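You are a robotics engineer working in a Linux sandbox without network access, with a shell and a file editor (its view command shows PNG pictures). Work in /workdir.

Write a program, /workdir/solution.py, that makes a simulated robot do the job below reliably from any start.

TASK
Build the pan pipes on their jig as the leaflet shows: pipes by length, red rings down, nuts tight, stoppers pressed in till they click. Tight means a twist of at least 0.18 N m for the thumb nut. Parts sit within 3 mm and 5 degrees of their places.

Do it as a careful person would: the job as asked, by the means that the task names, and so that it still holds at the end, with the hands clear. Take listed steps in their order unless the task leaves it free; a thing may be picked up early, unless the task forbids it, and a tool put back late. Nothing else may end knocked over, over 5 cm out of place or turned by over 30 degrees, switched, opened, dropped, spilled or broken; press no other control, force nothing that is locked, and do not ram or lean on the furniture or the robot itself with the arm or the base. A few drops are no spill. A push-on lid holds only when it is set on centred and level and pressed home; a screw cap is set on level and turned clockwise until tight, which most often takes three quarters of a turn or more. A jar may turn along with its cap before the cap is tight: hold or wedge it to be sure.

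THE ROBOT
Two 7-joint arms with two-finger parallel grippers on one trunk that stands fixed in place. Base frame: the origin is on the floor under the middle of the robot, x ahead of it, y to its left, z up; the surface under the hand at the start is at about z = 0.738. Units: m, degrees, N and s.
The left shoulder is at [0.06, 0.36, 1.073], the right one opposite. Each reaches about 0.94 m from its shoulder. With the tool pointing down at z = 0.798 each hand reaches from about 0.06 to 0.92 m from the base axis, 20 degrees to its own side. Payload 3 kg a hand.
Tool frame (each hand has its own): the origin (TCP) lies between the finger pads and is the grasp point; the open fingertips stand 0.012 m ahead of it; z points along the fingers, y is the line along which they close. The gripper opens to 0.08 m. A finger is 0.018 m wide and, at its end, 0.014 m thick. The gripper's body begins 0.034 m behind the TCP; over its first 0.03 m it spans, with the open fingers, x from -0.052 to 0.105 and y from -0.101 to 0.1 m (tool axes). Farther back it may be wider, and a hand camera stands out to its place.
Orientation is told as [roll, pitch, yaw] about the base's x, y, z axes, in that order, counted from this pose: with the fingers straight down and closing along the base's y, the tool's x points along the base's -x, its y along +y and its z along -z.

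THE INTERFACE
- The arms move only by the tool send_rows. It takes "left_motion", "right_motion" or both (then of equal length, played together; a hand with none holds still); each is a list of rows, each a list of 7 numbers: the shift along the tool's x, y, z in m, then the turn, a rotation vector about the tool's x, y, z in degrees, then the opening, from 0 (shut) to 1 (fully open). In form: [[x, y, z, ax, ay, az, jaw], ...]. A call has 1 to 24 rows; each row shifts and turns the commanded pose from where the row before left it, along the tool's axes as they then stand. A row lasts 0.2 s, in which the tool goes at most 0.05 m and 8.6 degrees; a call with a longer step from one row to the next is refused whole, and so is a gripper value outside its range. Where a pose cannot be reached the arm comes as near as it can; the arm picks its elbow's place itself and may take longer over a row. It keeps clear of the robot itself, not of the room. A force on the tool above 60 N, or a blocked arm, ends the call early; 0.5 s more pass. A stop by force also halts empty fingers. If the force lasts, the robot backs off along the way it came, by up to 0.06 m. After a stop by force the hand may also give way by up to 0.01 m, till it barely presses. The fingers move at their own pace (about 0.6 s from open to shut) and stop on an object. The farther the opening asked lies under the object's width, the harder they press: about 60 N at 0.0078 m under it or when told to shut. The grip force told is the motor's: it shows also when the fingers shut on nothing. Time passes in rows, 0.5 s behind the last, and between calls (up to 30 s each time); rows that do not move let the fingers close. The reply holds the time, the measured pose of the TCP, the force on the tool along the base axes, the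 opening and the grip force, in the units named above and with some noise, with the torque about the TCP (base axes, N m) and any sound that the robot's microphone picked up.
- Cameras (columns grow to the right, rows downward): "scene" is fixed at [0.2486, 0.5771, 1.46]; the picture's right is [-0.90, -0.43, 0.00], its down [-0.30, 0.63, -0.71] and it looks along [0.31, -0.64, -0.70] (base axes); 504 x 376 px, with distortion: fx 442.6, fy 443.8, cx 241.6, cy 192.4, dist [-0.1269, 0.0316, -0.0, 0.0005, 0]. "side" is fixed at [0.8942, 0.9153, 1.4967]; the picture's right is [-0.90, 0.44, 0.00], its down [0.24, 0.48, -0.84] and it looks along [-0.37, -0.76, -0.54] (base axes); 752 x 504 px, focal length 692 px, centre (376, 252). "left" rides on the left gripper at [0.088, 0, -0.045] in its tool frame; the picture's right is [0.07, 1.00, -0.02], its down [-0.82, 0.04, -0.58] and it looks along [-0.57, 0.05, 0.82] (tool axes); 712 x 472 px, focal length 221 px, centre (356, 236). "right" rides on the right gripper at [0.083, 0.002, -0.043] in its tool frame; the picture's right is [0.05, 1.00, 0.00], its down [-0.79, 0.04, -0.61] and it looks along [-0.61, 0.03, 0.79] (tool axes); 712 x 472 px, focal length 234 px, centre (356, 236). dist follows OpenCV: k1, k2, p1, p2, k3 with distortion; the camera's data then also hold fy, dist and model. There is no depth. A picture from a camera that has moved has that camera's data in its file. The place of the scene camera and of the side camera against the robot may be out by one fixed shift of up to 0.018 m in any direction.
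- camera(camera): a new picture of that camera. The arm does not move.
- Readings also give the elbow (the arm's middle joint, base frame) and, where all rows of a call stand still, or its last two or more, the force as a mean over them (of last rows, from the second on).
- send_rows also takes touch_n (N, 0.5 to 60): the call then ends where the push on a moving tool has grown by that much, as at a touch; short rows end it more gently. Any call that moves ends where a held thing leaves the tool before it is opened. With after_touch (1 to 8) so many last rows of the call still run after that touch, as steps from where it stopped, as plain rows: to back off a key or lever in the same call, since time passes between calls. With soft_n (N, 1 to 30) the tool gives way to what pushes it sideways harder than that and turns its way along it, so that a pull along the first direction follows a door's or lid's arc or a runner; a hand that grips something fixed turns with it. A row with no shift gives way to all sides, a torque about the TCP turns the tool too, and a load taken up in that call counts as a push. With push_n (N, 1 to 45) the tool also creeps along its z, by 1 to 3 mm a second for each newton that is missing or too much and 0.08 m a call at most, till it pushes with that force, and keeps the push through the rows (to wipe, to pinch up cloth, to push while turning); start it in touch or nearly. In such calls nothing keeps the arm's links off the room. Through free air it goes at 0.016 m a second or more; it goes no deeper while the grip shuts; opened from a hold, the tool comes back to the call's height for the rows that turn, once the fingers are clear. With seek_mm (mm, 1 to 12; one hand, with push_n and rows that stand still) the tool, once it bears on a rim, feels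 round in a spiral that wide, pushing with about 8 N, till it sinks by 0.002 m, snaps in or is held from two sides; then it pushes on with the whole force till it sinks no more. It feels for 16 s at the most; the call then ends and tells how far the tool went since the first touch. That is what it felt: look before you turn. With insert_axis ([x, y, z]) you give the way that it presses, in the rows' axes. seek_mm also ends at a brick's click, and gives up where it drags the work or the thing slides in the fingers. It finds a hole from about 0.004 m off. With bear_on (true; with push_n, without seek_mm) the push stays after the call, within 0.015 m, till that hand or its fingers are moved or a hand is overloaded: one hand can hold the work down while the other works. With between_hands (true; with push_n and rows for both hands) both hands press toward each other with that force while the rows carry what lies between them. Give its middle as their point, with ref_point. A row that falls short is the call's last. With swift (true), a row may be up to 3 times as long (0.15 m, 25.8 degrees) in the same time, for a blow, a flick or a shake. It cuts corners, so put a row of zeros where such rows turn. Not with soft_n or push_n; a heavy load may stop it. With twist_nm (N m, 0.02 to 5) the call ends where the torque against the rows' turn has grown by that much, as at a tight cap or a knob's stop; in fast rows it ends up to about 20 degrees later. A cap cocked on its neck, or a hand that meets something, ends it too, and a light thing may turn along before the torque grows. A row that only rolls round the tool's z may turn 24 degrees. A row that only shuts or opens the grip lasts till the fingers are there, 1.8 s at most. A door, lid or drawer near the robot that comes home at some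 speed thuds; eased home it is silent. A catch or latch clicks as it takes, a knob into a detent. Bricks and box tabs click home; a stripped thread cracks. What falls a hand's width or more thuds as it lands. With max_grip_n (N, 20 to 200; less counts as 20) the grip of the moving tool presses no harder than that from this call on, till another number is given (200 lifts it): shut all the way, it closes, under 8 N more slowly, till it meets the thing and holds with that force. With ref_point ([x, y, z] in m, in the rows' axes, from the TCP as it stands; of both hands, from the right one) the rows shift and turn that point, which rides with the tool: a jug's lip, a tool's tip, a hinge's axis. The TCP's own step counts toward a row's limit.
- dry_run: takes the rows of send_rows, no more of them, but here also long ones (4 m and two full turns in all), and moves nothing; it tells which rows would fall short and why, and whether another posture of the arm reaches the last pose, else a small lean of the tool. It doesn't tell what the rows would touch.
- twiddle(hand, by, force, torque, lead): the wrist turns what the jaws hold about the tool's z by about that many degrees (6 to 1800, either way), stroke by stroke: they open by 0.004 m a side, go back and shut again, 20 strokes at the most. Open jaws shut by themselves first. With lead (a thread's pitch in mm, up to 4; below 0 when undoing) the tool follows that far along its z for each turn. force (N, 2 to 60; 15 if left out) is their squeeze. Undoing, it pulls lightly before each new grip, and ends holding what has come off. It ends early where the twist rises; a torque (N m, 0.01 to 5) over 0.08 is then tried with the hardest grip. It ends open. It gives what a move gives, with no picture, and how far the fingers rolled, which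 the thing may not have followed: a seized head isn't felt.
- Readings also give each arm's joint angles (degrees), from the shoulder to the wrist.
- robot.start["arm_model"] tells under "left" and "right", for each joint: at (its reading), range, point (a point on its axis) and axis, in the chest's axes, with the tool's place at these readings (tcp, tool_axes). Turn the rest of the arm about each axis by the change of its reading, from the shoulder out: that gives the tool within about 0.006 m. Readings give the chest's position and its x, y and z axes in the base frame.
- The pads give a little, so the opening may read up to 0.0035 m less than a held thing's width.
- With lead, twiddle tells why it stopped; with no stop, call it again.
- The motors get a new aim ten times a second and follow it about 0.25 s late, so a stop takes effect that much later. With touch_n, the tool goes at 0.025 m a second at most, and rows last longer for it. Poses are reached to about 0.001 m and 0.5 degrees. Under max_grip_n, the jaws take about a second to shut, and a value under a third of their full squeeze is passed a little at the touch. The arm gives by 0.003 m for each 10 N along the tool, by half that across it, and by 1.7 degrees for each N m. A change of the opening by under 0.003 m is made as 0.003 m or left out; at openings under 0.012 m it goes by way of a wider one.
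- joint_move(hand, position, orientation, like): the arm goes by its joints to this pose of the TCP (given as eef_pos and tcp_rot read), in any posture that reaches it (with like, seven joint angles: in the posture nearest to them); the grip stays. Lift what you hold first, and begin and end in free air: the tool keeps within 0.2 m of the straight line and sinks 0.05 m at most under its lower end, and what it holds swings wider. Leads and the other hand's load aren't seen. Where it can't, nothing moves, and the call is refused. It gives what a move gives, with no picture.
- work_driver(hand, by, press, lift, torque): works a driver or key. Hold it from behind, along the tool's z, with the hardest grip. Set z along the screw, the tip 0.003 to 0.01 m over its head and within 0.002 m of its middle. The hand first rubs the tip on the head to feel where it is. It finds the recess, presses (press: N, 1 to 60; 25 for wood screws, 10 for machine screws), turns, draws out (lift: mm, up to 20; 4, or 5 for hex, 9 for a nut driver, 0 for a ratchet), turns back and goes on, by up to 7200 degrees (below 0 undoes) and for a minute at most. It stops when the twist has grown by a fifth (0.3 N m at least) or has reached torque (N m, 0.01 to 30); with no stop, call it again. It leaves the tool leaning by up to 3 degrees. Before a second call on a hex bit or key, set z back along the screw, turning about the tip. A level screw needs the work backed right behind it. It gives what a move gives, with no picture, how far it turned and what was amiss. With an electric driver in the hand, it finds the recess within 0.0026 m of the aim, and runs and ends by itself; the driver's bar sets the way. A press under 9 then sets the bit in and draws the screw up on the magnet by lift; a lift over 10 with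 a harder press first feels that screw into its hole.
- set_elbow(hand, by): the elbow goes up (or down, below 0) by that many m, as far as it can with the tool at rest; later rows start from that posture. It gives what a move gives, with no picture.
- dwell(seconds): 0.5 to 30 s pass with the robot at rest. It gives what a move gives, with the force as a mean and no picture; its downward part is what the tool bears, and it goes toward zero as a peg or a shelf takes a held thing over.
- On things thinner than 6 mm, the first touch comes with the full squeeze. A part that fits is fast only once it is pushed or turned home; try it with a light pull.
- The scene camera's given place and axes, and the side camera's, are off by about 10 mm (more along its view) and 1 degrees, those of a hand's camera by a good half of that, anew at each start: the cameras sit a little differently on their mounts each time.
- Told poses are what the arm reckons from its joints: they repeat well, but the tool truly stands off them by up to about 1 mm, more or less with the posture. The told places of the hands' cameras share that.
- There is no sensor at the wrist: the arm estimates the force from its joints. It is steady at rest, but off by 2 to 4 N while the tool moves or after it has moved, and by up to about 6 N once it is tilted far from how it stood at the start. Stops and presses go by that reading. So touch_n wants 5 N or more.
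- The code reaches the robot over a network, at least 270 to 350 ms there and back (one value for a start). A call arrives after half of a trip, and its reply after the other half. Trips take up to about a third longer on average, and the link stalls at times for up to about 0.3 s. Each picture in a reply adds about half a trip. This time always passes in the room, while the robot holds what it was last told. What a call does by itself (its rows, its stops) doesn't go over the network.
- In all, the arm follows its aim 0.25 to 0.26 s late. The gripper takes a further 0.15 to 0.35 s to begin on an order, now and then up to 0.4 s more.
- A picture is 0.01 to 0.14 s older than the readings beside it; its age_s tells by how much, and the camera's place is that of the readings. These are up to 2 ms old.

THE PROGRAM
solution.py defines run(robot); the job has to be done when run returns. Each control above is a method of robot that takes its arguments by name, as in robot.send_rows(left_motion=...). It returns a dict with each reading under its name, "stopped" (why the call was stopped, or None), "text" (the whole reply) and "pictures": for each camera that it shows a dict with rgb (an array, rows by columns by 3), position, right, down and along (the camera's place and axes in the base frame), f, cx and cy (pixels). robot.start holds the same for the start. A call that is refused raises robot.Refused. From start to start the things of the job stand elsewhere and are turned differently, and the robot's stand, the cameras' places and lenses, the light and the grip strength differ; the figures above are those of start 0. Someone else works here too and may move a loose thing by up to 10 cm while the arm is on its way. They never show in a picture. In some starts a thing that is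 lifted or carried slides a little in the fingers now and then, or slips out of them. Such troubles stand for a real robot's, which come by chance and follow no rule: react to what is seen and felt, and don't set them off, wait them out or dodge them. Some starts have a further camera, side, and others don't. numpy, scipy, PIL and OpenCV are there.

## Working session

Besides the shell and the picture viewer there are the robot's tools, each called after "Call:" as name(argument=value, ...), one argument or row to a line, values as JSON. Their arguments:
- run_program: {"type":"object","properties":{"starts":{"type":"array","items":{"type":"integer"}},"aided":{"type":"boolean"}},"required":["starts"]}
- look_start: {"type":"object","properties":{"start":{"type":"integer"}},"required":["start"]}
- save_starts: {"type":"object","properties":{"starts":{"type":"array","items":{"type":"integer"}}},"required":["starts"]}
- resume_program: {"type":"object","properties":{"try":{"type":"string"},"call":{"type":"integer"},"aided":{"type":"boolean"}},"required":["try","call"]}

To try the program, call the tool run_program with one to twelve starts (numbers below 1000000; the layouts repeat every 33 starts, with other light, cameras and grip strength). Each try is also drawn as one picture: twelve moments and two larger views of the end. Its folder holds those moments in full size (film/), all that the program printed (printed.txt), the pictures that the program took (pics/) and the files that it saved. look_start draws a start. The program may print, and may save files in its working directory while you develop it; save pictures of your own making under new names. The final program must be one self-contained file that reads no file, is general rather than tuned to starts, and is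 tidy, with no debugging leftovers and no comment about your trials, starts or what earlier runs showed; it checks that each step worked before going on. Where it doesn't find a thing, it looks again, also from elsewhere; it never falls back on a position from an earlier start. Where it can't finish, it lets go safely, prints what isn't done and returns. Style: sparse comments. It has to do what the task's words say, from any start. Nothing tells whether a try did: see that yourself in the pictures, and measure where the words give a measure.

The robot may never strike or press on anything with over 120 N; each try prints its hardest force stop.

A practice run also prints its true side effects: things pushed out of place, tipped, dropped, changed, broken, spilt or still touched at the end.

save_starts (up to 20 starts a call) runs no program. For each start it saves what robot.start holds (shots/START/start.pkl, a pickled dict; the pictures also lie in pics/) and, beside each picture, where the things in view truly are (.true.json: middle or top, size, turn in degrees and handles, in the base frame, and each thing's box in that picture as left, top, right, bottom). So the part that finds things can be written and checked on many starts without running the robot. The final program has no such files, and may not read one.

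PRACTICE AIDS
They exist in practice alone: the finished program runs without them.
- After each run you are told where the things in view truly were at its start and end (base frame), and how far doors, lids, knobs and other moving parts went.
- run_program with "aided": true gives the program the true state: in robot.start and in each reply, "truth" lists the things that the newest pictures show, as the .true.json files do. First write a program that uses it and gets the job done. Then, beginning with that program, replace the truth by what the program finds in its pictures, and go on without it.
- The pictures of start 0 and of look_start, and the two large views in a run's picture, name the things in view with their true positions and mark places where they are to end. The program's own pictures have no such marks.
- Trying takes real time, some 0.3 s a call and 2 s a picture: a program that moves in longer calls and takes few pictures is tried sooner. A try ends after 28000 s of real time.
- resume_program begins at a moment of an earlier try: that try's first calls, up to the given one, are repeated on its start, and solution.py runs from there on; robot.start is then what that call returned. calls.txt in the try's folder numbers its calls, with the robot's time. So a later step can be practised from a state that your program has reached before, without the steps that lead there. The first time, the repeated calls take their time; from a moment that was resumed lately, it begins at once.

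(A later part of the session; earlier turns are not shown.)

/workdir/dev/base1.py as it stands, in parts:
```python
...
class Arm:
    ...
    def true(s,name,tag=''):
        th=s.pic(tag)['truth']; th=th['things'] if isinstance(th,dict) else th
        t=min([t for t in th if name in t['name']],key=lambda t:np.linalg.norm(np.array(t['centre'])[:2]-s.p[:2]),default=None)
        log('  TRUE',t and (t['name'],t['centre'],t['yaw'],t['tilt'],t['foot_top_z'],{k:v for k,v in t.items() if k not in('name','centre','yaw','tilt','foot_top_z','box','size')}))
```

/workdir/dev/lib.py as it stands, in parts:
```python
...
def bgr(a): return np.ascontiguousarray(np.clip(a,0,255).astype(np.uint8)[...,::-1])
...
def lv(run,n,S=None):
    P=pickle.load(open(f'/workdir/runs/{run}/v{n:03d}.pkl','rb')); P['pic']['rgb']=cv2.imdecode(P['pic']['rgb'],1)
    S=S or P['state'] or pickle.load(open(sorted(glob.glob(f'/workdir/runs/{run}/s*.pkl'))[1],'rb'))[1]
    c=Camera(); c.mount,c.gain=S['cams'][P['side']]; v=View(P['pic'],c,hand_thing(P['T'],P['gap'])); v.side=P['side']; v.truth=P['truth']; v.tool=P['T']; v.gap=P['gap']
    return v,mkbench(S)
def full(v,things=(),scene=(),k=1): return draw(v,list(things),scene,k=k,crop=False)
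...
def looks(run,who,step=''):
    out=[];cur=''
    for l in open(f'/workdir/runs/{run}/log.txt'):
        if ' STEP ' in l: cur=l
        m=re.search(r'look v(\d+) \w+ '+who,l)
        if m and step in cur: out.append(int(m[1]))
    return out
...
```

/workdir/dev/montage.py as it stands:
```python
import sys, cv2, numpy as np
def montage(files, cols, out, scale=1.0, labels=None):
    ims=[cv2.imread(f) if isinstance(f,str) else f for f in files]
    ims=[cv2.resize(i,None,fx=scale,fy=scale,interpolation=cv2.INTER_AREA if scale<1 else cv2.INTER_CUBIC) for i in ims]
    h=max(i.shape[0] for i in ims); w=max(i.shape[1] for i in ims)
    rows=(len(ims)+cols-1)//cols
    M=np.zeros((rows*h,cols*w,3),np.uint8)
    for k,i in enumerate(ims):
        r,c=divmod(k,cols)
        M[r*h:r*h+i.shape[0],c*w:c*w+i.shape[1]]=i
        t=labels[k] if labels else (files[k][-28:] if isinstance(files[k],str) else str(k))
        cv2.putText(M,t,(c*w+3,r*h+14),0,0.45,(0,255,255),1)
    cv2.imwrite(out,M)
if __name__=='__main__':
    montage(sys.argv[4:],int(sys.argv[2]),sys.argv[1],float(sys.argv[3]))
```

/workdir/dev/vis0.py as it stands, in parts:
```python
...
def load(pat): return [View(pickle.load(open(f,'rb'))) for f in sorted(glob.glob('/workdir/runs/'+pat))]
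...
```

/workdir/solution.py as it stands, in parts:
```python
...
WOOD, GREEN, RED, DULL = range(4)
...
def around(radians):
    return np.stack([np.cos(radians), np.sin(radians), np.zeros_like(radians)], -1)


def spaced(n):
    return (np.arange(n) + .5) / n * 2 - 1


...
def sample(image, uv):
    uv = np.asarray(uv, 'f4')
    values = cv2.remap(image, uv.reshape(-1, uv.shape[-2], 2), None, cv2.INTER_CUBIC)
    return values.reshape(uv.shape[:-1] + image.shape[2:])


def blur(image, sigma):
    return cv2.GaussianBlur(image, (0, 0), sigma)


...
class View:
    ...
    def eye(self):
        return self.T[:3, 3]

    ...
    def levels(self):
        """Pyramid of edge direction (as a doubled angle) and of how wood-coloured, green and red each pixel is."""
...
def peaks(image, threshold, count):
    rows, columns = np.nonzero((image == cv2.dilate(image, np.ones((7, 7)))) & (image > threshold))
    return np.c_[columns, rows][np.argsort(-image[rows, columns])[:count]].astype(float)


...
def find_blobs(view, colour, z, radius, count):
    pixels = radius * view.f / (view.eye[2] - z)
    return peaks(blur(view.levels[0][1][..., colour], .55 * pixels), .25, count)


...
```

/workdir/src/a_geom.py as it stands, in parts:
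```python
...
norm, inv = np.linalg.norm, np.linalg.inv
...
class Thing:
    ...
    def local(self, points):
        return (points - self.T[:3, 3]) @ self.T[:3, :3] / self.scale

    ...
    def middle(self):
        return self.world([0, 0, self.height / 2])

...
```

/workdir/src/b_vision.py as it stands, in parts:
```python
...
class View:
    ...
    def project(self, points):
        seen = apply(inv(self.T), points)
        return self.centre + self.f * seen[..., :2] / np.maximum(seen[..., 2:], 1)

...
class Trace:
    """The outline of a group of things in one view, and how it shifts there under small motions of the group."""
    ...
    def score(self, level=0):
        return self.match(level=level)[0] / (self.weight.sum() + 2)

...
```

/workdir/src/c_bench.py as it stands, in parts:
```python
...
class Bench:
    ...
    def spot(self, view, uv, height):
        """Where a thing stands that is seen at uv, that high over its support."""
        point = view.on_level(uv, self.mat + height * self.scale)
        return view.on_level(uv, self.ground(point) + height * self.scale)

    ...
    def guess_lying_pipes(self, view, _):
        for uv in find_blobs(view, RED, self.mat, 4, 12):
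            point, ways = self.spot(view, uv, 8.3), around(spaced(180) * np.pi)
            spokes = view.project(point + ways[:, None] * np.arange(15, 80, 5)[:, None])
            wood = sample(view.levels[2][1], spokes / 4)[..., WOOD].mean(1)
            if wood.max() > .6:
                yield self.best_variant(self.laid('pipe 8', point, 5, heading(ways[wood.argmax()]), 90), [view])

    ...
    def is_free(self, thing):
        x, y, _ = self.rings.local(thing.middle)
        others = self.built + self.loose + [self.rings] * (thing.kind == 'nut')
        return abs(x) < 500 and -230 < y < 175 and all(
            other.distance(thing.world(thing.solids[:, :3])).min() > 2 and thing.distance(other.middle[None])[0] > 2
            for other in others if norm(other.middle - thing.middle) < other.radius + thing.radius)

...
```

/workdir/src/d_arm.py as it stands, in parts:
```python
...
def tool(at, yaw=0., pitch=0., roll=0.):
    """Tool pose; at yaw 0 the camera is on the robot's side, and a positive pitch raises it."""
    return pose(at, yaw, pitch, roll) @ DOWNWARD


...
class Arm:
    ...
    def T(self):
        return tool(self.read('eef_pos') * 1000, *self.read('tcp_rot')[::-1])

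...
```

View /workdir/dev/m.png

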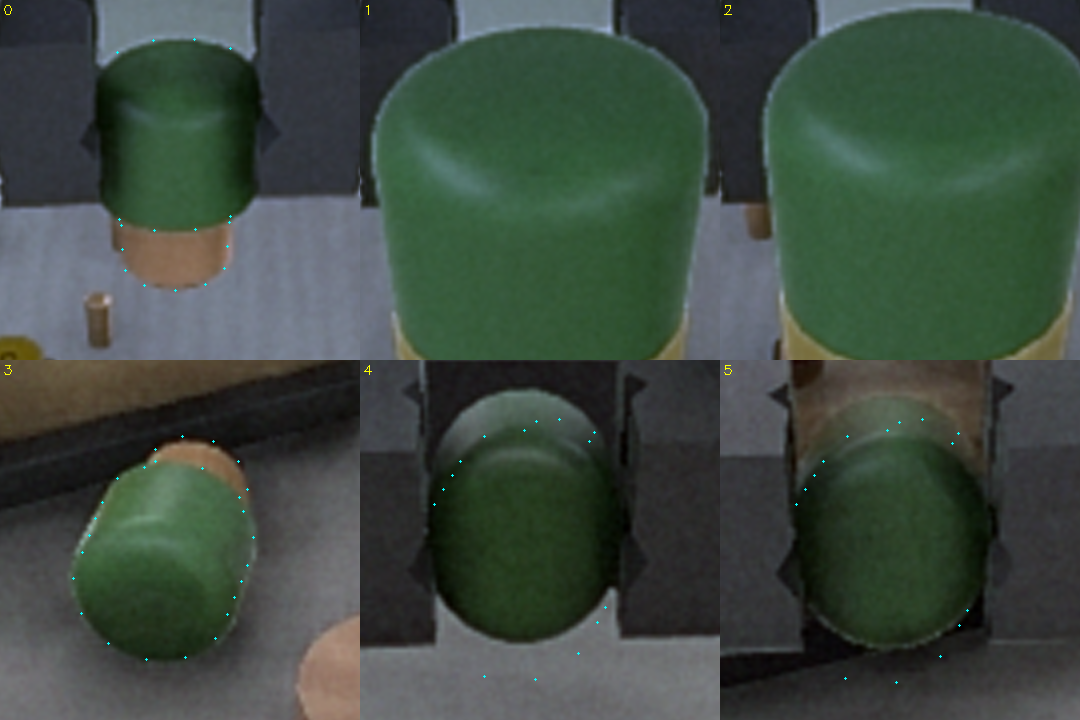

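```bash
cd /workdir/dev; ./lg 014_start1 1142 1225 | grep -E "PLAN|picked|TROUBLE|descend|look" | cut -c1-190 | head -40; ./lf 014_start1 1150 1155 150; grep -h -B8 "picked True" ../runs/01[24]*/log.txt | grep -E "picked True" | awk '{print $(NF-2),$NF}' | awk '$2>17.2 && $2<23.5' | sort | uniq -c
```

```text
2471.2 #1142 PLAN 12s ('right', 'stopper', 0, 'cost 44', 'at', [-51.0, -5.0, 8.0], '[638.9 -39.6 760.8 | -12.8 0.0 0.0]', 'open 28.4', 'rest', '[603.2 -211.2 760.7 | 4.8 0.0 0.0]')
2488.0 #1144 look v186 right observe
2491.1 #1146 look v187 right observe
2497.9 #1149 descend left 0.7 off [-0.21 0.21]
2501.8 #1151 TROUBLE Trouble('the grip missed the stopper') 
2506.8 #1154 PLAN 10s ('right', 'stopper', 0, 'cost 40', 'at', [-51.0, -5.0, 8.0], '[639.2 -40.0 761.1 | -13.4 0.0 0.0]', 'open 28.4', 'rest', '[603.2 -211.2 760.7 | 4.8 0.0 0.0]')
2519.5 #1156 look v188 right observe
2522.6 #1158 look v189 right observe
2530.6 #1162 descend left -0.2 off [-0.18 0.41]
2534.3 #1164 TROUBLE Trouble('the grip missed the stopper') 
2539.4 #1167 PLAN 14s ('right', 'stopper', 0, 'cost 47', 'at', [-50.0, -6.0, 8.0], '[639.8 -38.5 760.9 | -15.9 0.0 0.0]', 'open 28.4', 'rest', '[602.9 -212.9 760.7 | -25.2 0.0 0.0]')
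2555.3 #1169 look v190 right observe
2558.5 #1171 look v191 right observe
2566.6 #1175 descend left -0.1 off [-0.02 0.48]
2570.3 #1177 TROUBLE Trouble('the grip missed the stopper') 
2575.3 #1180 PLAN 15s ('right', 'stopper', 0, 'cost 52', 'at', [-49.0, -6.0, 8.0], '[639.6 -37.5 760.8 | -14.0 0.0 0.0]', 'open 28.4', 'rest', '[583.0 -214.6 760.7 | -25.2 0.0 0.0]')
2592.4 #1182 look v192 right observe
2595.6 #1184 look v193 right observe
2603.7 #1188 descend left -0.1 off [-0.52 0.38]
2607.5 #1190 TROUBLE Trouble('the grip missed the stopper') 
2612.7 #1193 PLAN 15s ('right', 'stopper', 0, 'cost 51', 'at', [-47.0, -5.0, 8.0], '[638.9 -36.2 761.1 | -12.6 0.0 0.0]', 'open 28.4', 'rest', '[603.2 -211.2 760.7 | 4.8 0.0 0.0]')
2629.8 #1195 look v194 right observe
2633.0 #1197 look v195 right observe
2640.9 #1201 descend left -0.2 off [0.02 0.58]
2645.0 #1203 TROUBLE Trouble('the grip missed the stopper') 
2650.0 #1206 PLAN 14s ('left', 'stopper', 0, 'cost 55', 'at', [-47.0, -5.0, 8.0], '[641.5 -36.6 761.0 | -22.7 0.0 0.0]', 'open 31.6', 'rest', '[555.5 110.1 760.7 | -70.2 0.0 0.0]')
2681.7 #1211 look v196 left observe
2684.8 #1213 look v197 left observe
2692.8 #1217 descend left -0.2 off [ 0.7 -0.01]
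2696.5 #1219 picked True [-1.02 0.86 1.13 -0.67 0. -0.04] gap 15.4 of 19.6
2700.4 #1221 look v198 left follow_load
2702.7 #1223 look v199 left follow_load
2707.6 #1225 descend left -1.0 off [-0.2 0.58]
#1150 . r 3 {'max_grip_n': 38} [639.8 -38.7 766.8] [-13.2, -0.2, 0.2] F [0.9, 2.0, 10.9] gap 0.0 29.8 
#1151 . r 1 [639.9 -38.7 766.2] [-13.3, -0.1, 0.0] F [2.2, 1.2, 1.3] gap 28.2 0.0 
#1151 TROUBLE Trouble('the grip missed the stopper') 
#1152 . r 4 [639.9 -38.7 766.3] [-13.3, -0.1, 0.0] F [2.3, 1.2, 1.4] gap 28.2 0.0 
#1153 . r 4 [638.4 -40.1 791.5] [-13.3, -0.1, 0.0] F [1.7, 1.5, -1.2] gap 28.2 0.0 
#1153 MISSED [639.9 -38.7 796.3 | -13.3 -0.1 0.0] [638.4 -40.1 791.5 | -13.3 -0.1 0.0] [-96.2 -80.8 106.6 94.7 81.9 72.8 4.9]
#1154 . l 4 [ 333.7 449.3 1098.1] [0.1, 0.3, 0.0] F [-0.1, 1.3, 0.2] gap 29.1 0.1 
#1154 PLAN 10s ('right', 'stopper', 0, 'cost 40', 'at', [-51.0, -5.0, 8.0], '[639.2 -40.0 761.1 | -13.4 0.0 0.0]', 'open 28.4', 'rest', '[603.2 -211.2
#1155 . r 8 [639. -40.2 876.1] [-13.3, -0.1, 0.0] F [1.7, 1.5, 0.4] gap 28.2 0.1 
#1155 SWING 73 [-94. -75. 101. 96. 76. 78. 6.]

      2 15.4 19.6
      1 15.7 17.3
      2 15.7 19.7
      4 15.9 17.3
      2 16.0 17.3
      1 16.3 17.3
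      1 16.8 17.5
      1 17.3 17.5
      2 17.4 17.5
      2 17.5 17.5
      1 17.7 17.5
      1 17.8 17.5
      3 17.9 17.5
      1 17.9 20.3
      1 21.1 22.7
```

```bash
cd /workdir/dev; cat > t30.py <<'E'
from lib import *
ims=[]
for run,ns in (('014_start1',(186,187,189)),):
    for n in ns:
        v,b=lv(run,n)
        t=b.held or [min(b.loose,key=lambda t:norm(t.middle-v.tool[:3,3]))]
        c=v.project(t[0].middle[None])[0].astype(int)
        im=cv2.rotate(full(v,t+[b.rings],b.things,k=3),cv2.ROTATE_180)[max(c[1]-60,0)*3:(c[1]+60)*3,(c[0]-60)*3:(c[0]+60)*3]
        ims.append(cv2.rotate(im,cv2.ROTATE_180)); print(run,n,Trace(t,v,b.things).share,Trace(t,v,b.things).score(),v.gap, b.mat, t[0].T[:3,2])
montage(ims,3,'m.png')
E
OMP_NUM_THREADS=1 python3 t30.py; ./lf 014_start1 1146 1150 150
```

```text
014_start1 186 0.9999999999642857 0.4629291607367546 28.2 737.5938779185009 [ 0.97 -0.22 -0.05]
014_start1 187 0.9999999999615384 0.585539117853105 28.2 737.5938779185009 [ 0.97 -0.24 -0.05]
014_start1 189 0.9999999999615384 0.5936367721577055 28.2 737.5938779185009 [ 0.96 -0.29 -0.05]
#1146 look v187 right observe
#1147 . r 2 [640. -39.9 782.8] [-13.2, -0.1, 0.0] F [2.7, 1.5, 0.9] gap 28.2 0.1 
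#1148 . r 2 [639.3 -40. 783.1] [-13.3, -0.1, 0.0] F [2.3, 1.9, 1.3] gap 28.2 0.0 
#1149 . r 13 {'touch_n': 6} [639. -39.8 761.8] [-13.3, -0.1, 0.0] F [1.7, 1.2, 1.4] gap 28.2 0.0 
#1149 descend left 0.7 off [-0.21 0.21]
#1150 . r 3 {'max_grip_n': 38} [639.8 -38.7 766.8] [-13.2, -0.2, 0.2] F [0.9, 2.0, 10.9] gap 0.0 29.8 
```

View /workdir/dev/m.png

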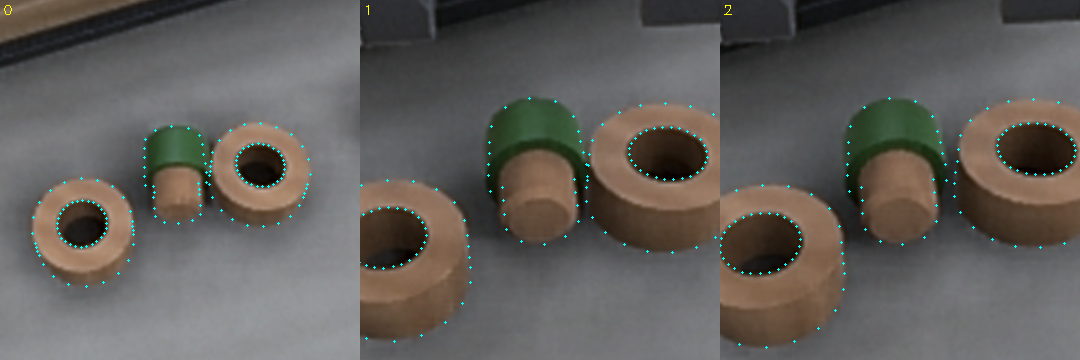

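```bash
cd /workdir/dev; W=700 ./lg 014_start17 690 697 a | grep -E "MISSED|reach" | cut -c1-520 | head -4; ./sm 014_start10 | cut -c1-260; ./sm 014_start0 | tail -3 | cut -c1-250;  ./sm 014_start3 | tail -3 | cut -c1-250
```

```text
1458.4 #691 . l 24 [ 463.3 -199.2 1092.6] [-178.7, 44.9, 0.2] F [0.5, -1.4, -0.7] Tz 0.1 gap 22.2 0.1 ['left hand out of reach, approached as far as the arm can: row 11 (row 11: the arm would meet the other arm; short by 0.017 m and 0.0 degrees)']
1462.9 #694 . l 24 [ 463.3 -199.4 1092.3] [-178.7, 44.9, 0.2] F [0.5, -1.8, -1.0] Tz 0.13 gap 22.2 0.0 ['left hand out of reach, approached as far as the arm can: row 1 (row 1: the arm would meet the other arm; short by 0.017 m and 0.0 degrees)']
1467.3 #697 . l 24 [ 463.4 -199.4 1092.4] [-178.7, 44.9, 0.2] F [0.6, -1.5, -1.0] Tz 0.11 gap 22.2 0.1 ['left hand out of reach, approached as far as the arm can: row 1 (row 1: the arm would meet the other arm; short by 0.017 m and 0.0 degrees)']
#0 0s find work:
#39 85s fit post band: [r1 c10] d3.8 rub ok.58
#66 165s fit plain band: [r1 c11] <out of reach> MISSED sw72 <out of reach> !'the right arm fell short') [r1 c11] sw97 <out of reach> !'the right arm fell short') [r1 c15] sw96 <out of reach> !'the plain band slipped out of the fingers') <out of reach> !'the r
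#120 261s fit right nut: [r1 c9] sw74 GONE nop [r1 c9] sw74 d7.1 sw35
#220 463s fit left nut: [r1 c6 rest pipe 2] MISSED sw54 [r1 c11] sw66 d5.9 sw53
#377 762s fit pipe 1: [r1 c3] sw54 ok.57
#398 803s fit pipe 2: [r1 c10] sw47 d2.1 ok.51
#420 848s fit pipe 3: [r1 c10] sw47 nop [r1 c11] sw48 d17.5 noi sw39 d18.0 noi sw46 d18.3 noi sw45 ok.56
#475 957s fit pipe 4: [r1 c11] sw49 d16.5 noi sw29 d23.9 noi d23.8 noi d56.4 noi ok.57
#538 1079s fit pipe 5: [r1 c9] d56.2 noi d22.4 noi d22.1 noi ok.54
#589 1175s fit pipe 6: [r1 c8] sw27 d22.9 noi d22.9 noi d23.2 noi d56.9 noi d22.6 noi d22.3 noi <thud> !'the right arm was stopped: stopped in row 12 (right hand):  sw28**** sw48****** [None] !'no pipe 6 is within reach') sw45**** sw49****** [None] !'no pipe 6
1601.2 #777 END real 1682s
#448 925s fit pipe 6: [r1 c8] sw30 d1.6 ok.53
#469 966s fit pipe 7: [l1 c12] !'the right arm was stopped: stopped in row 19 (right hand):  [l1 c12] !'the right arm was stopped: stopped in row 2 (right hand): t [l1 c17] !'the right arm was stopped: stopped in row 4 (right hand): t [l1 c19] !'the 
1006.9 #488 END real 1002s
#634 1372s fit stop 6: [r0 c26 rest stopper] sw-27 [r0 c12] sw-41 d1.8 sw-50 <snap> p-0.3T
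#679 1482s fit stop 7: [r0 c35 rest stopper] sw-31 <out of reach> MISSED sw-39 <out of reach> !'the right arm fell short') [r0 c36 rest stopper] sw-37 <out of reach> MISSED sw-40 <out of reach> !'the right arm fell short') [r0 c42 rest stopper] sw-38
1669.3 #714 END real 1812s
```

```bash
cd /workdir/dev; ls ../runs/014_start17/ | grep -v pkl; ls ../runs/014_start17/film | tail -3; grep -E " \. r " ../runs/014_start17/log.txt | tail -2 | cut -c1-140; grep -E "SWING|MISSED" ../runs/014_start17/log.txt | tail -5 | cut -c1-230; W=600 ./lg 014_start3 679 690 a | grep -E "PLAN|reach" | sed -E 's/F \[.*gap/gap/' | cut -c1-400
```

```text
calls.txt
film
film.png
log.txt
pics
printed.txt
solution.py
09_1103s.png
10_1287s.png
11_1485s.png
1477.8 #704    . r 4  [ 336.8 -450.6 1107.7] [0.5, 0.1, 0.4] F [-0.8, 0.2, -0.9] Tz -0.21 gap 0.0 0.0   
1482.3 #707    . r 4  [ 336.8 -450.6 1107.7] [0.5, 0.1, 0.4] F [-0.7, 0.3, -0.7] Tz -0.21 gap 0.0 0.1   
1375.6 #654   SWING 49 [-96. -52. 116.  89.  48.  71. -79.]
1388.7 #662   SWING 48 [-95. -51. 115.  89.  48.  71. -79.]
1444.0 #683   MISSED [463.8 -199.0 780.6 | -178.9 45.0 0.0] [460.6 -200.1 781.7 | -179.1 44.9 0.2] [ 88.1  52.1 -33.9 102.3 -49.6  20.6 -64.1] gap: 0.0 right_grasp_force: 0.0 right_joint angles: [-63.1, -61.3, 34.1, 153.6, 29.8, 8
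1444.0 #683   SWING -28 [ 88.  52. -34. 102. -50.  21. -64.]
1446.4 #685   SWING -28 [ 88.  52. -34. 102. -49.  21. -64.]
1482.4 #679 PLAN 20s ('right', 'stopper', 0, 'cost 35', 'at', [63.0, -25.0, 8.0], '[540.4 -28.9 768.3 | -39.8 -12.0 0.0]', 'open 31.6', 'rest', '[442.5 -304.8 768.1 | 128.4 -12.0 0.0]')
1511.3 #683 . r 8 [541.3 -29.8 818. ] [-38.7, -11.2, -0.2] gap 32.0 0.0 ['right hand out of reach, approached as far as the arm can: row 6 (row 6: joint 1, 7 at its end (1 is at the shoulder); short by 0.024 m and 1.0 degrees)']
1513.1 #685 . r 4 [542.3 -30.7 809.9] [-38.1, -11.1, -0.7] gap 32.0 0.0 ['right hand out of reach, approached as far as the arm can: row 2 (row 2: joint 1, 7 at its end (1 is at the shoulder); short by 0.011 m and 1.0 degrees)']
1518.0 #688 PLAN 14s ('right', 'stopper', 0, 'cost 36', 'at', [63.0, -25.0, 8.0], '[539.9 -29.3 767.8 | -38.8 -12.0 0.0]', 'open 31.6', 'rest', '[442.5 -304.8 768.1 | 128.4 -12.0 0.0]')
```

View /workdir/runs/014_start17/film/11_1485s.png

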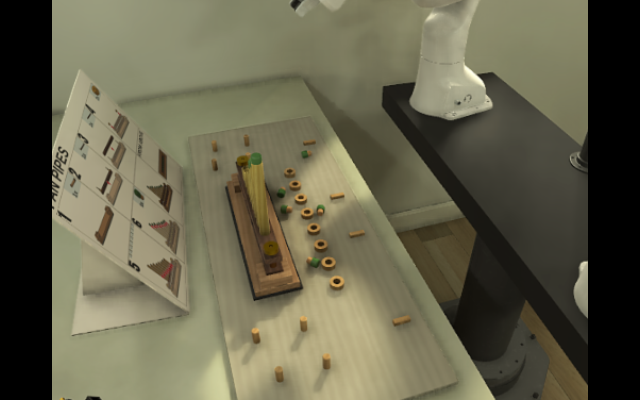

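```bash
cd /workdir; grep -l dry_run runs/*/solution.py | head; for r in $(grep -l dry_run runs/*/solution.py | head -1); do d=$(dirname $r); grep -n dry_run $r | head -3 | cut -c1-200; grep -h -i "would\|short" $d/printed.txt $d/*.txt | sort | uniq | shuf -n 5 --random-source=$r | cut -c1-420; done
```

```text
runs/013_start10/solution.py
655:            r = robot.dry_run(right_motion=rows(P)); print(yaw, z, r['text'][:330].replace('\n', ' '))
657:        r = robot.dry_run(right_motion=rows([arm.aim, tool(spot)])); print(spot, r['text'][:200].replace('\n', ' '))
-60 765 right hand would fall short: row 10 (row 10: the arm would meet the robot's body; short by 0.01 m and 0.0 degrees; no clear posture reaches the last pose from here; it does with the tool turned by [-8.0, 13.0, 0.0] degrees about the base axes)
0 866 right hand would fall short: row 7, 8, 9, 10 (row 7: joint 4 at its end (1 is at the shoulder); short by 0.02 m and 0.0 degrees; another posture of the arm reaches the last pose)
76 866 right hand would fall short: row 7, 8, 9, 10 (row 7: joint 4 at its end (1 is at the shoulder); short by 0.02 m and 0.0 degrees; another posture of the arm reaches the last pose)
-60 866 right hand would fall short: row 6, 7, 8, 9, 10 (row 6: joint 4 at its end (1 is at the shoulder); short by 0.004 m and 0.0 degrees; another posture of the arm reaches the last pose)
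0 765 right hand would fall short: row 9, 10 (row 9: the arm would meet the robot's body; short by 0.008 m and 0.0 degrees; no clear posture reaches the last pose from here; it does with the tool turned by [0.0, 15.0, 0.0] degrees about the base axes)
```

```bash
cd /workdir/dev; ls ../shots | tr '\n' ' '; ls ../shots/10 ../shots/10/pics; cat > t31.py <<'E'
import json,glob,numpy as np
for s in sorted(int(d.split('/')[-1]) for d in glob.glob('/workdir/shots/*')):
    th={}
    for f in glob.glob(f'/workdir/shots/{s}/pics/*.true.json'):
        J=json.load(open(f)); L=J['things'] if isinstance(J,dict) else J
        for t in L:
            if 'centre' in t: th[t['name']]=np.array(t['centre'])*1000
    o=[(min(np.hypot(c[0]-60,abs(c[1])-360),999),n,c) for n,c in th.items() if any(k in n for k in('band','nut','pipe','stopper'))]
    o.sort(key=lambda x:x[0]); print(s,[(round(d),n[:14]) for d,n,c in o[:2]],end=' | ')
E
python3 t31.py; echo; ./lg 014_start10 66 120 | grep -E "PLAN|TROUBLE|MISSED" | cut -c1-200
```

```text
0 1 10 11 13 14 15 16 17 18 19 2 3 33 34 35 36 37 4 40 43 5 6 66 67 7 8 9 ../shots/10:
pics
start.pkl

../shots/10/pics:
000_left.json
000_left.png
000_left.true.json
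000_right.json
000_right.png
000_right.true.json
000_scene.json
000_scene.png
000_scene.true.json
000_side.json
000_side.png
000_side.true.json
0 [(406, 'plain band'), (411, 'thumb nut')] | 1 [(497, 'post band'), (524, 'plain band')] | 2 [(394, 'plain band'), (450, 'post band')] | 3 [(362, 'plain band'), (417, 'thumb nut')] | 4 [(441, 'post band'), (549, 'plain band')] | 5 [(454, 'plain band'), (470, 'post band')] | 6 [(490, 'plain band'), (554, 'thumb nut')] | 7 [(398, 'plain band'), (415, 'post band')] | 8 [(354, 'plain band'), (465, 'thumb nut')] | 9 [(367, 'thumb nut'), (430, 'plain band')] | 10 [(256, 'plain band'), (356, 'thumb nut')] | 11 [(455, 'plain band'), (513, 'post band')] | 13 [(429, 'plain band'), (549, 'thumb nut')] | 14 [(478, 'plain band'), (519, 'post band')] | 15 [(504, 'post band'), (574, 'plain band')] | 16 [(443, 'plain band'), (487, 'thumb nut')] | 17 [(412, 'post band'), (436, 'plain band')] | 18 [(423, 'pipe stopper'), (447, 'post band')] | 19 [(401, 'plain band'), (477, 'thumb nut')] | 33 [(406, 'plain band'), (411, 'thumb nut')] | 34 [(497, 'post band'), (524, 'plain band')] | 35 [(394, 'plain band'), (450, 'post band')] | 36 [(362, 'plain band'), (417, 'thumb nut')] | 37 [(441, 'post band'), (549, 'plain band')] | 40 [(398, 'plain band'), (415, 'post band')] | 43 [(256, 'plain band'), (356, 'thumb nut')] | 66 [(406, 'plain band'), (411, 'thumb nut')] | 67 [(497, 'post band'), (524, 'plain band')] | 
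 165.2 #66 PLAN 0s ('right', 'plain band', 1, 'cost 11', 'at', [-168.0, 75.0, 13.0], '[315.9 -355.3 765.1 | 75.7 -0.0 0.0]', 'open 41.1', 'build', '[533.0 -234.3 824.3 | 75.8 0.0 0.0]')
 170.2 #67 MISSED [315.9 -355.3 880.1 | 75.7 -0.0 0.0] [320.6 -351.9 881.0 | 75.6 0.3 0.1] [ -53.1 -76.1 81.9 173.7 80.1 77. -122.3] approached as far as the arm can: row 14 (row 14: joint 4 at its en
 172.4 #69 TROUBLE Trouble('the right arm fell short') 
 177.2 #72 PLAN 0s ('right', 'plain band', 1, 'cost 11', 'at', [-169.0, 75.0, 12.0], '[315.8 -355.9 764.7 | 75.7 0.0 0.0]', 'open 41.1', 'build', '[533.0 -234.3 824.3 | 75.8 0.0 0.0]')
 181.7 #75 TROUBLE Trouble('the right arm fell short') 
 186.7 #78 PLAN 0s ('right', 'plain band', 1, 'cost 15', 'at', [-169.0, 75.0, 13.0], '[316.1 -356.0 768.4 | 75.7 0.1 0.0]', 'open 41.1', 'build', '[533.0 -234.3 827.4 | 75.8 0.0 0.0]')
 205.2 #89 TROUBLE Trouble('the plain band slipped out of the fingers') 
 211.9 #93 TROUBLE Trouble('the right arm fell short') 
 221.2 #98 PLAN 0s ('right', 'plain band', 1, 'cost 26', 'at', [-170.0, 73.0, 13.0], '[329.4 -313.0 765.0 | 75.5 -0.2 -0.0]', 'open 41.1', 'build', '[544.3 -189.7 824.3 | 75.8 0.0 0.0]')
 261.3 #120 PLAN 0s ('right', 'nut', 1, 'cost 9', 'at', [-201.0, -31.0, 6.0], '[412.4 -414.2 761.8 | -90.0 0.0 0.0]', 'open 37.0', 'build', '[502.0 -363.9 840.0 | 150.0 0.0 0.0]')
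```

```bash
cd /workdir/dev; cat > t32.py <<'E'
from lib import *
run='014_start10'; ns=looks(run,'look_at')[:10]; ims=[]
for n in ns:
    v,b=lv(run,n); p=np.array([616,-298,b.mat+8]); c=v.project(p[None])[0].astype(int)
    G=list(b.guess_lying_pipes(v,[v]))
    print(n,b.rings.local(p).round(),c,[(g[2][0].kind,g[2][0].middle.round()[:2].tolist(),round(-g[0]),b.is_free(g[2][0])) for g in G if norm(g[2][0].middle-p)<90])
    if 60<c[0]<650 and 60<c[1]<410 and len(ims)<4:
        ims.append(cv2.rotate(cv2.resize(bgr(v.rgb*v.camera.gain)[c[1]-50:c[1]+50,c[0]-60:c[0]+60],None,fx=2.4,fy=2.4,interpolation=cv2.INTER_CUBIC),cv2.ROTATE_180))
montage(ims,4,'m.png')
E
OMP_NUM_THREADS=1 python3 t32.py
```

```text
27 [ -41. -197.    8.] [399 430] []
111 [ -41. -197.    8.] [380 311] []
112 [ -41. -197.    8.] [274 294] []
113 [ -41. -197.    8.] [489 327] []
114 [ -41. -197.    8.] [384 423] [('pipe 8', [614.0, -298.0], 17, True), ('pipe 1', [532.0, -270.0], 0, False)]
115 [ -41. -197.    8.] [170 279] [('pipe 1', [572.0, -293.0], 0, True), ('pipe 7', [584.0, -271.0], 8, True), ('pipe 8', [558.0, -271.0], 2, True)]
116 [ -41. -197.    8.] [242 399] [('pipe 8', [580.0, -225.0], 3, False), ('pipe 3', [620.0, -231.0], 0, False), ('pipe 7', [620.0, -248.0], 4, True)]
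117 [ -41. -197.    8.] [585 342] []
118 [ -41. -197.    8.] [516 444] [('pipe 1', [542.0, -263.0], 0, False), ('pipe 8', [616.0, -298.0], 15, True), ('pipe 8', [542.0, -342.0], 0, False)]
119 [ -41. -197.    8.] [116 244] []
```

View /workdir/dev/m.png

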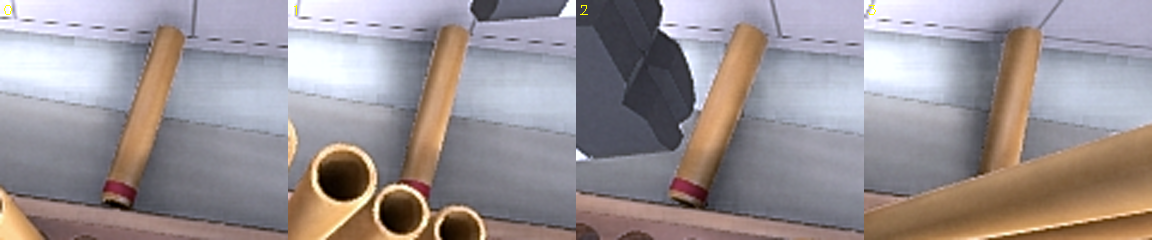

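```bash
cd /workdir/dev; cat > t32.py <<'E'
from lib import *
run='014_start10'
for n in (111,112,113,117,114):
    v,b=lv(run,n); p=np.array([616,-298,b.mat+8])
    for uv in peaks(blur(v.levels[0][1][..., RED], .55 * 4*v.f/(v.eye[2]-b.mat)), .1, 40):
        q=b.spot(v,uv,8.3)
        if norm(q-p)<65:
            ways=around(spaced(180)*np.pi); sp=v.project(q+ways[:,None]*np.arange(15,80,5)[:,None])
            print(n,q.round(),blur(v.levels[0][1][..., RED], .55 * 4*v.f/(v.eye[2]-b.mat))[int(uv[1]),int(uv[0])].round(2),len(find_blobs(v,RED,b.mat,4,100)),[sample(v.levels[k][1],sp/2**k)[...,WOOD].mean(1).max().round(2) for k in (0,1,2)])
E
OMP_NUM_THREADS=1 python3 t32.py; grep -n "joint_move" -A2 ../runs/016_start14/solution.py | head -8 | cut -c1-250; head -c 900 ../runs/016_start14/printed.txt
```

```text
117 [ 579. -275.  756.] 0.97 100 [np.float32(1.0), np.float32(1.0), np.float32(1.0)]
117 [ 573. -286.  756.] 0.96 100 [np.float32(1.01), np.float32(1.0), np.float32(1.0)]
114 [ 578. -287.  756.] 0.83 100 [np.float32(1.0), np.float32(1.0), np.float32(1.02)]
680:    arm.reply = robot.joint_move(hand='right', position=[.335, -.45, 1.11], orientation=[0, 0, 0], like=[-18, -50, 0, 156, 0, 75, -18]); arm.aim = tool([335, -450, 1110]); show('jm')
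681-    print(arm.reply['text'][:200])
at [-0.2  0.2 -0.7 -0.1  0.   0. ]
x [0.9 0.8 0.8 0.8 0.8 1.6 1.6 1.6 1.6]
p [0.  0.  0.5 0.5 0.5 0.5 1.  1.  1. ]
detour [-0.1 -0.9 -0.3 -0.1  0.   0.1] [ 0.1 -0.5  0.3 -0.1  0.   0.1]
detour [-0.4 -0.8  0.4 -0.1  0.  -0. ] [ 0.3  0.1  0.4 -0.1  0.  -0. ]
detour [-0.5  0.  -0.6  0.2 -0.1  0.1] [-0.4  0.2  0.5  0.2 -0.1  0.1]
detour [-0.2  0.   0.6 -0.1 -0.   0. ] [-0.3  0.  -0.3 -0.1 -0.   0. ]
detour [-0.7 -0.4  0.5 -0.  -0.1  0.1] [ 0.1 -0.1 -0.4 -0.  -0.1  0.1]
moved 51.6 -2 [  9.  -5. -16. 128.  33.  88.  42.] 0.3
 elbow 52.7 -1 [  9.  -5. -16. 128.  33.  88.  42.] 0.3
moved 58.1 1 [  25.    8.   -9.  118.   62.   53. -108.] 0.7
 elbow 59.2 1 [  25.    7.   -9.  118.   62.   53. -108.] 0.9
moved 63.2 1 [ 34. -25.   2. 154. -62.  41. -78.] 0.4
 elbow 64.3 1 [ 34. -25.   2. 154. -62.  41. -78.] 0.3
moved 69.5 -2 [ 13. -14.  -9. 136.  -3.  58.   6.] 0.6
 elbow 70.5 -2 [ 13. -14.  -9. 1
```

```bash
cd /workdir/dev; ./lg 014_start10 420 640 | grep -E "STEP|picked|load moved|descend" | sed -E 's/^ ?[0-9.]+ //; s/ real.*//; s/load moved \[[^]]*\]//' | cut -c1-110 | awk 'NR<=16 || (NR>=50 && NR<=66)'
```

```text
#420 STEP fit the pipe 3
#424 picked False False gap 29.5 of 17.1
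#432 descend left 0.6 off [ 0.35 -0.47]
#434 picked True [-1.69 1.57 -0.85 0. 0. 0. ] gap 17.4 of 17.1
#436  tip [-3.68 -0.11 1.81] score [0.65 0.4 ] err [ 0.06 -1.95 -0.91]
#438  tip [ 0.16 -0.08 0.28] score [0.63 0.63] err [-0.72 -2.75 -1.27]
#443 descend left 17.5 off [ 0.56 -0.75]
#446  tip [-1.15 0.97 0.29] score [0.63 0.63] err [-0.35 -2.13 -1.71]
#448  tip [ 0.26 0.06 -0.02] score [0.62 0.63] err [-0.86 -2.95 -1.78]
#453 descend left 18.0 off [ 0.94 -0.4 ]
#456  tip [-0.65 0.07 0.1 ] score [0.65 0.39] err [-0.31 -2.81 -1.6 ]
#458  tip [-0.19 -0.76 -0.19] score [0.63 0.63] err [-0.54 -2.19 -0.66]
#463 descend left 18.3 off [-0.15 -1.15]
#466  tip [0.11 0.21 0.04] score [0.66 0.4 ] err [-0.81 -2.78 -1.43]
#468  tip [-0.04 0.13 -0.12] score [0.61 0.62] err [-0.05 -2.52 -1.3 ]
#472 descend left 1.2 off [ 0.79 -0.14]
#589 STEP fit the pipe 6
#597 descend left 0.4 off [-0.89 0.41]
#599 picked True [-0.06 -0.07 -0.07 0. 0. 0. ] gap 16.6 of 17.1
#601  tip [-1.09 -0.95 -0.42] score [0.57 0.45] err [ 0.1 -1.64 -0.83]
#603  tip [-0.14 0.22 -0.03] score [0.54 0.54] err [-0.27 -1.99 -0.2 ]
#608 descend left 22.9 off [0.34 0.45]
#611  tip [-0.1 0.54 -0.54] score [0.59 0.41] err [-0.49 -2.34 -0.16]
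#613  tip [-0.03 0.25 0.53] score [0.51 0.42] err [-0.64 -1.65 0.12]
#618 descend left 22.9 off [-0.02 0.09]
#621  tip [-0.28 0.01 -0.77] score [0.56 0.38] err [ 0. -1.53 -0.12]
#623  tip [0.05 0.04 0.84] score [0.53 0.54] err [-0.98 -1.37 -0.75]
#628 descend left 23.2 off [ 0.11 -0.66]
#631  tip [ 0.74 -0.06 -0.04] score [0.57 0.43] err [-0.24 -2.36 0.01]
#633  tip [-0.14 -0.11 0.05] score [0.52 0.52] err [-0.81 -1.74 -0.44]
#638 descend left 56.9 off [ 0.44 -0.53]
```

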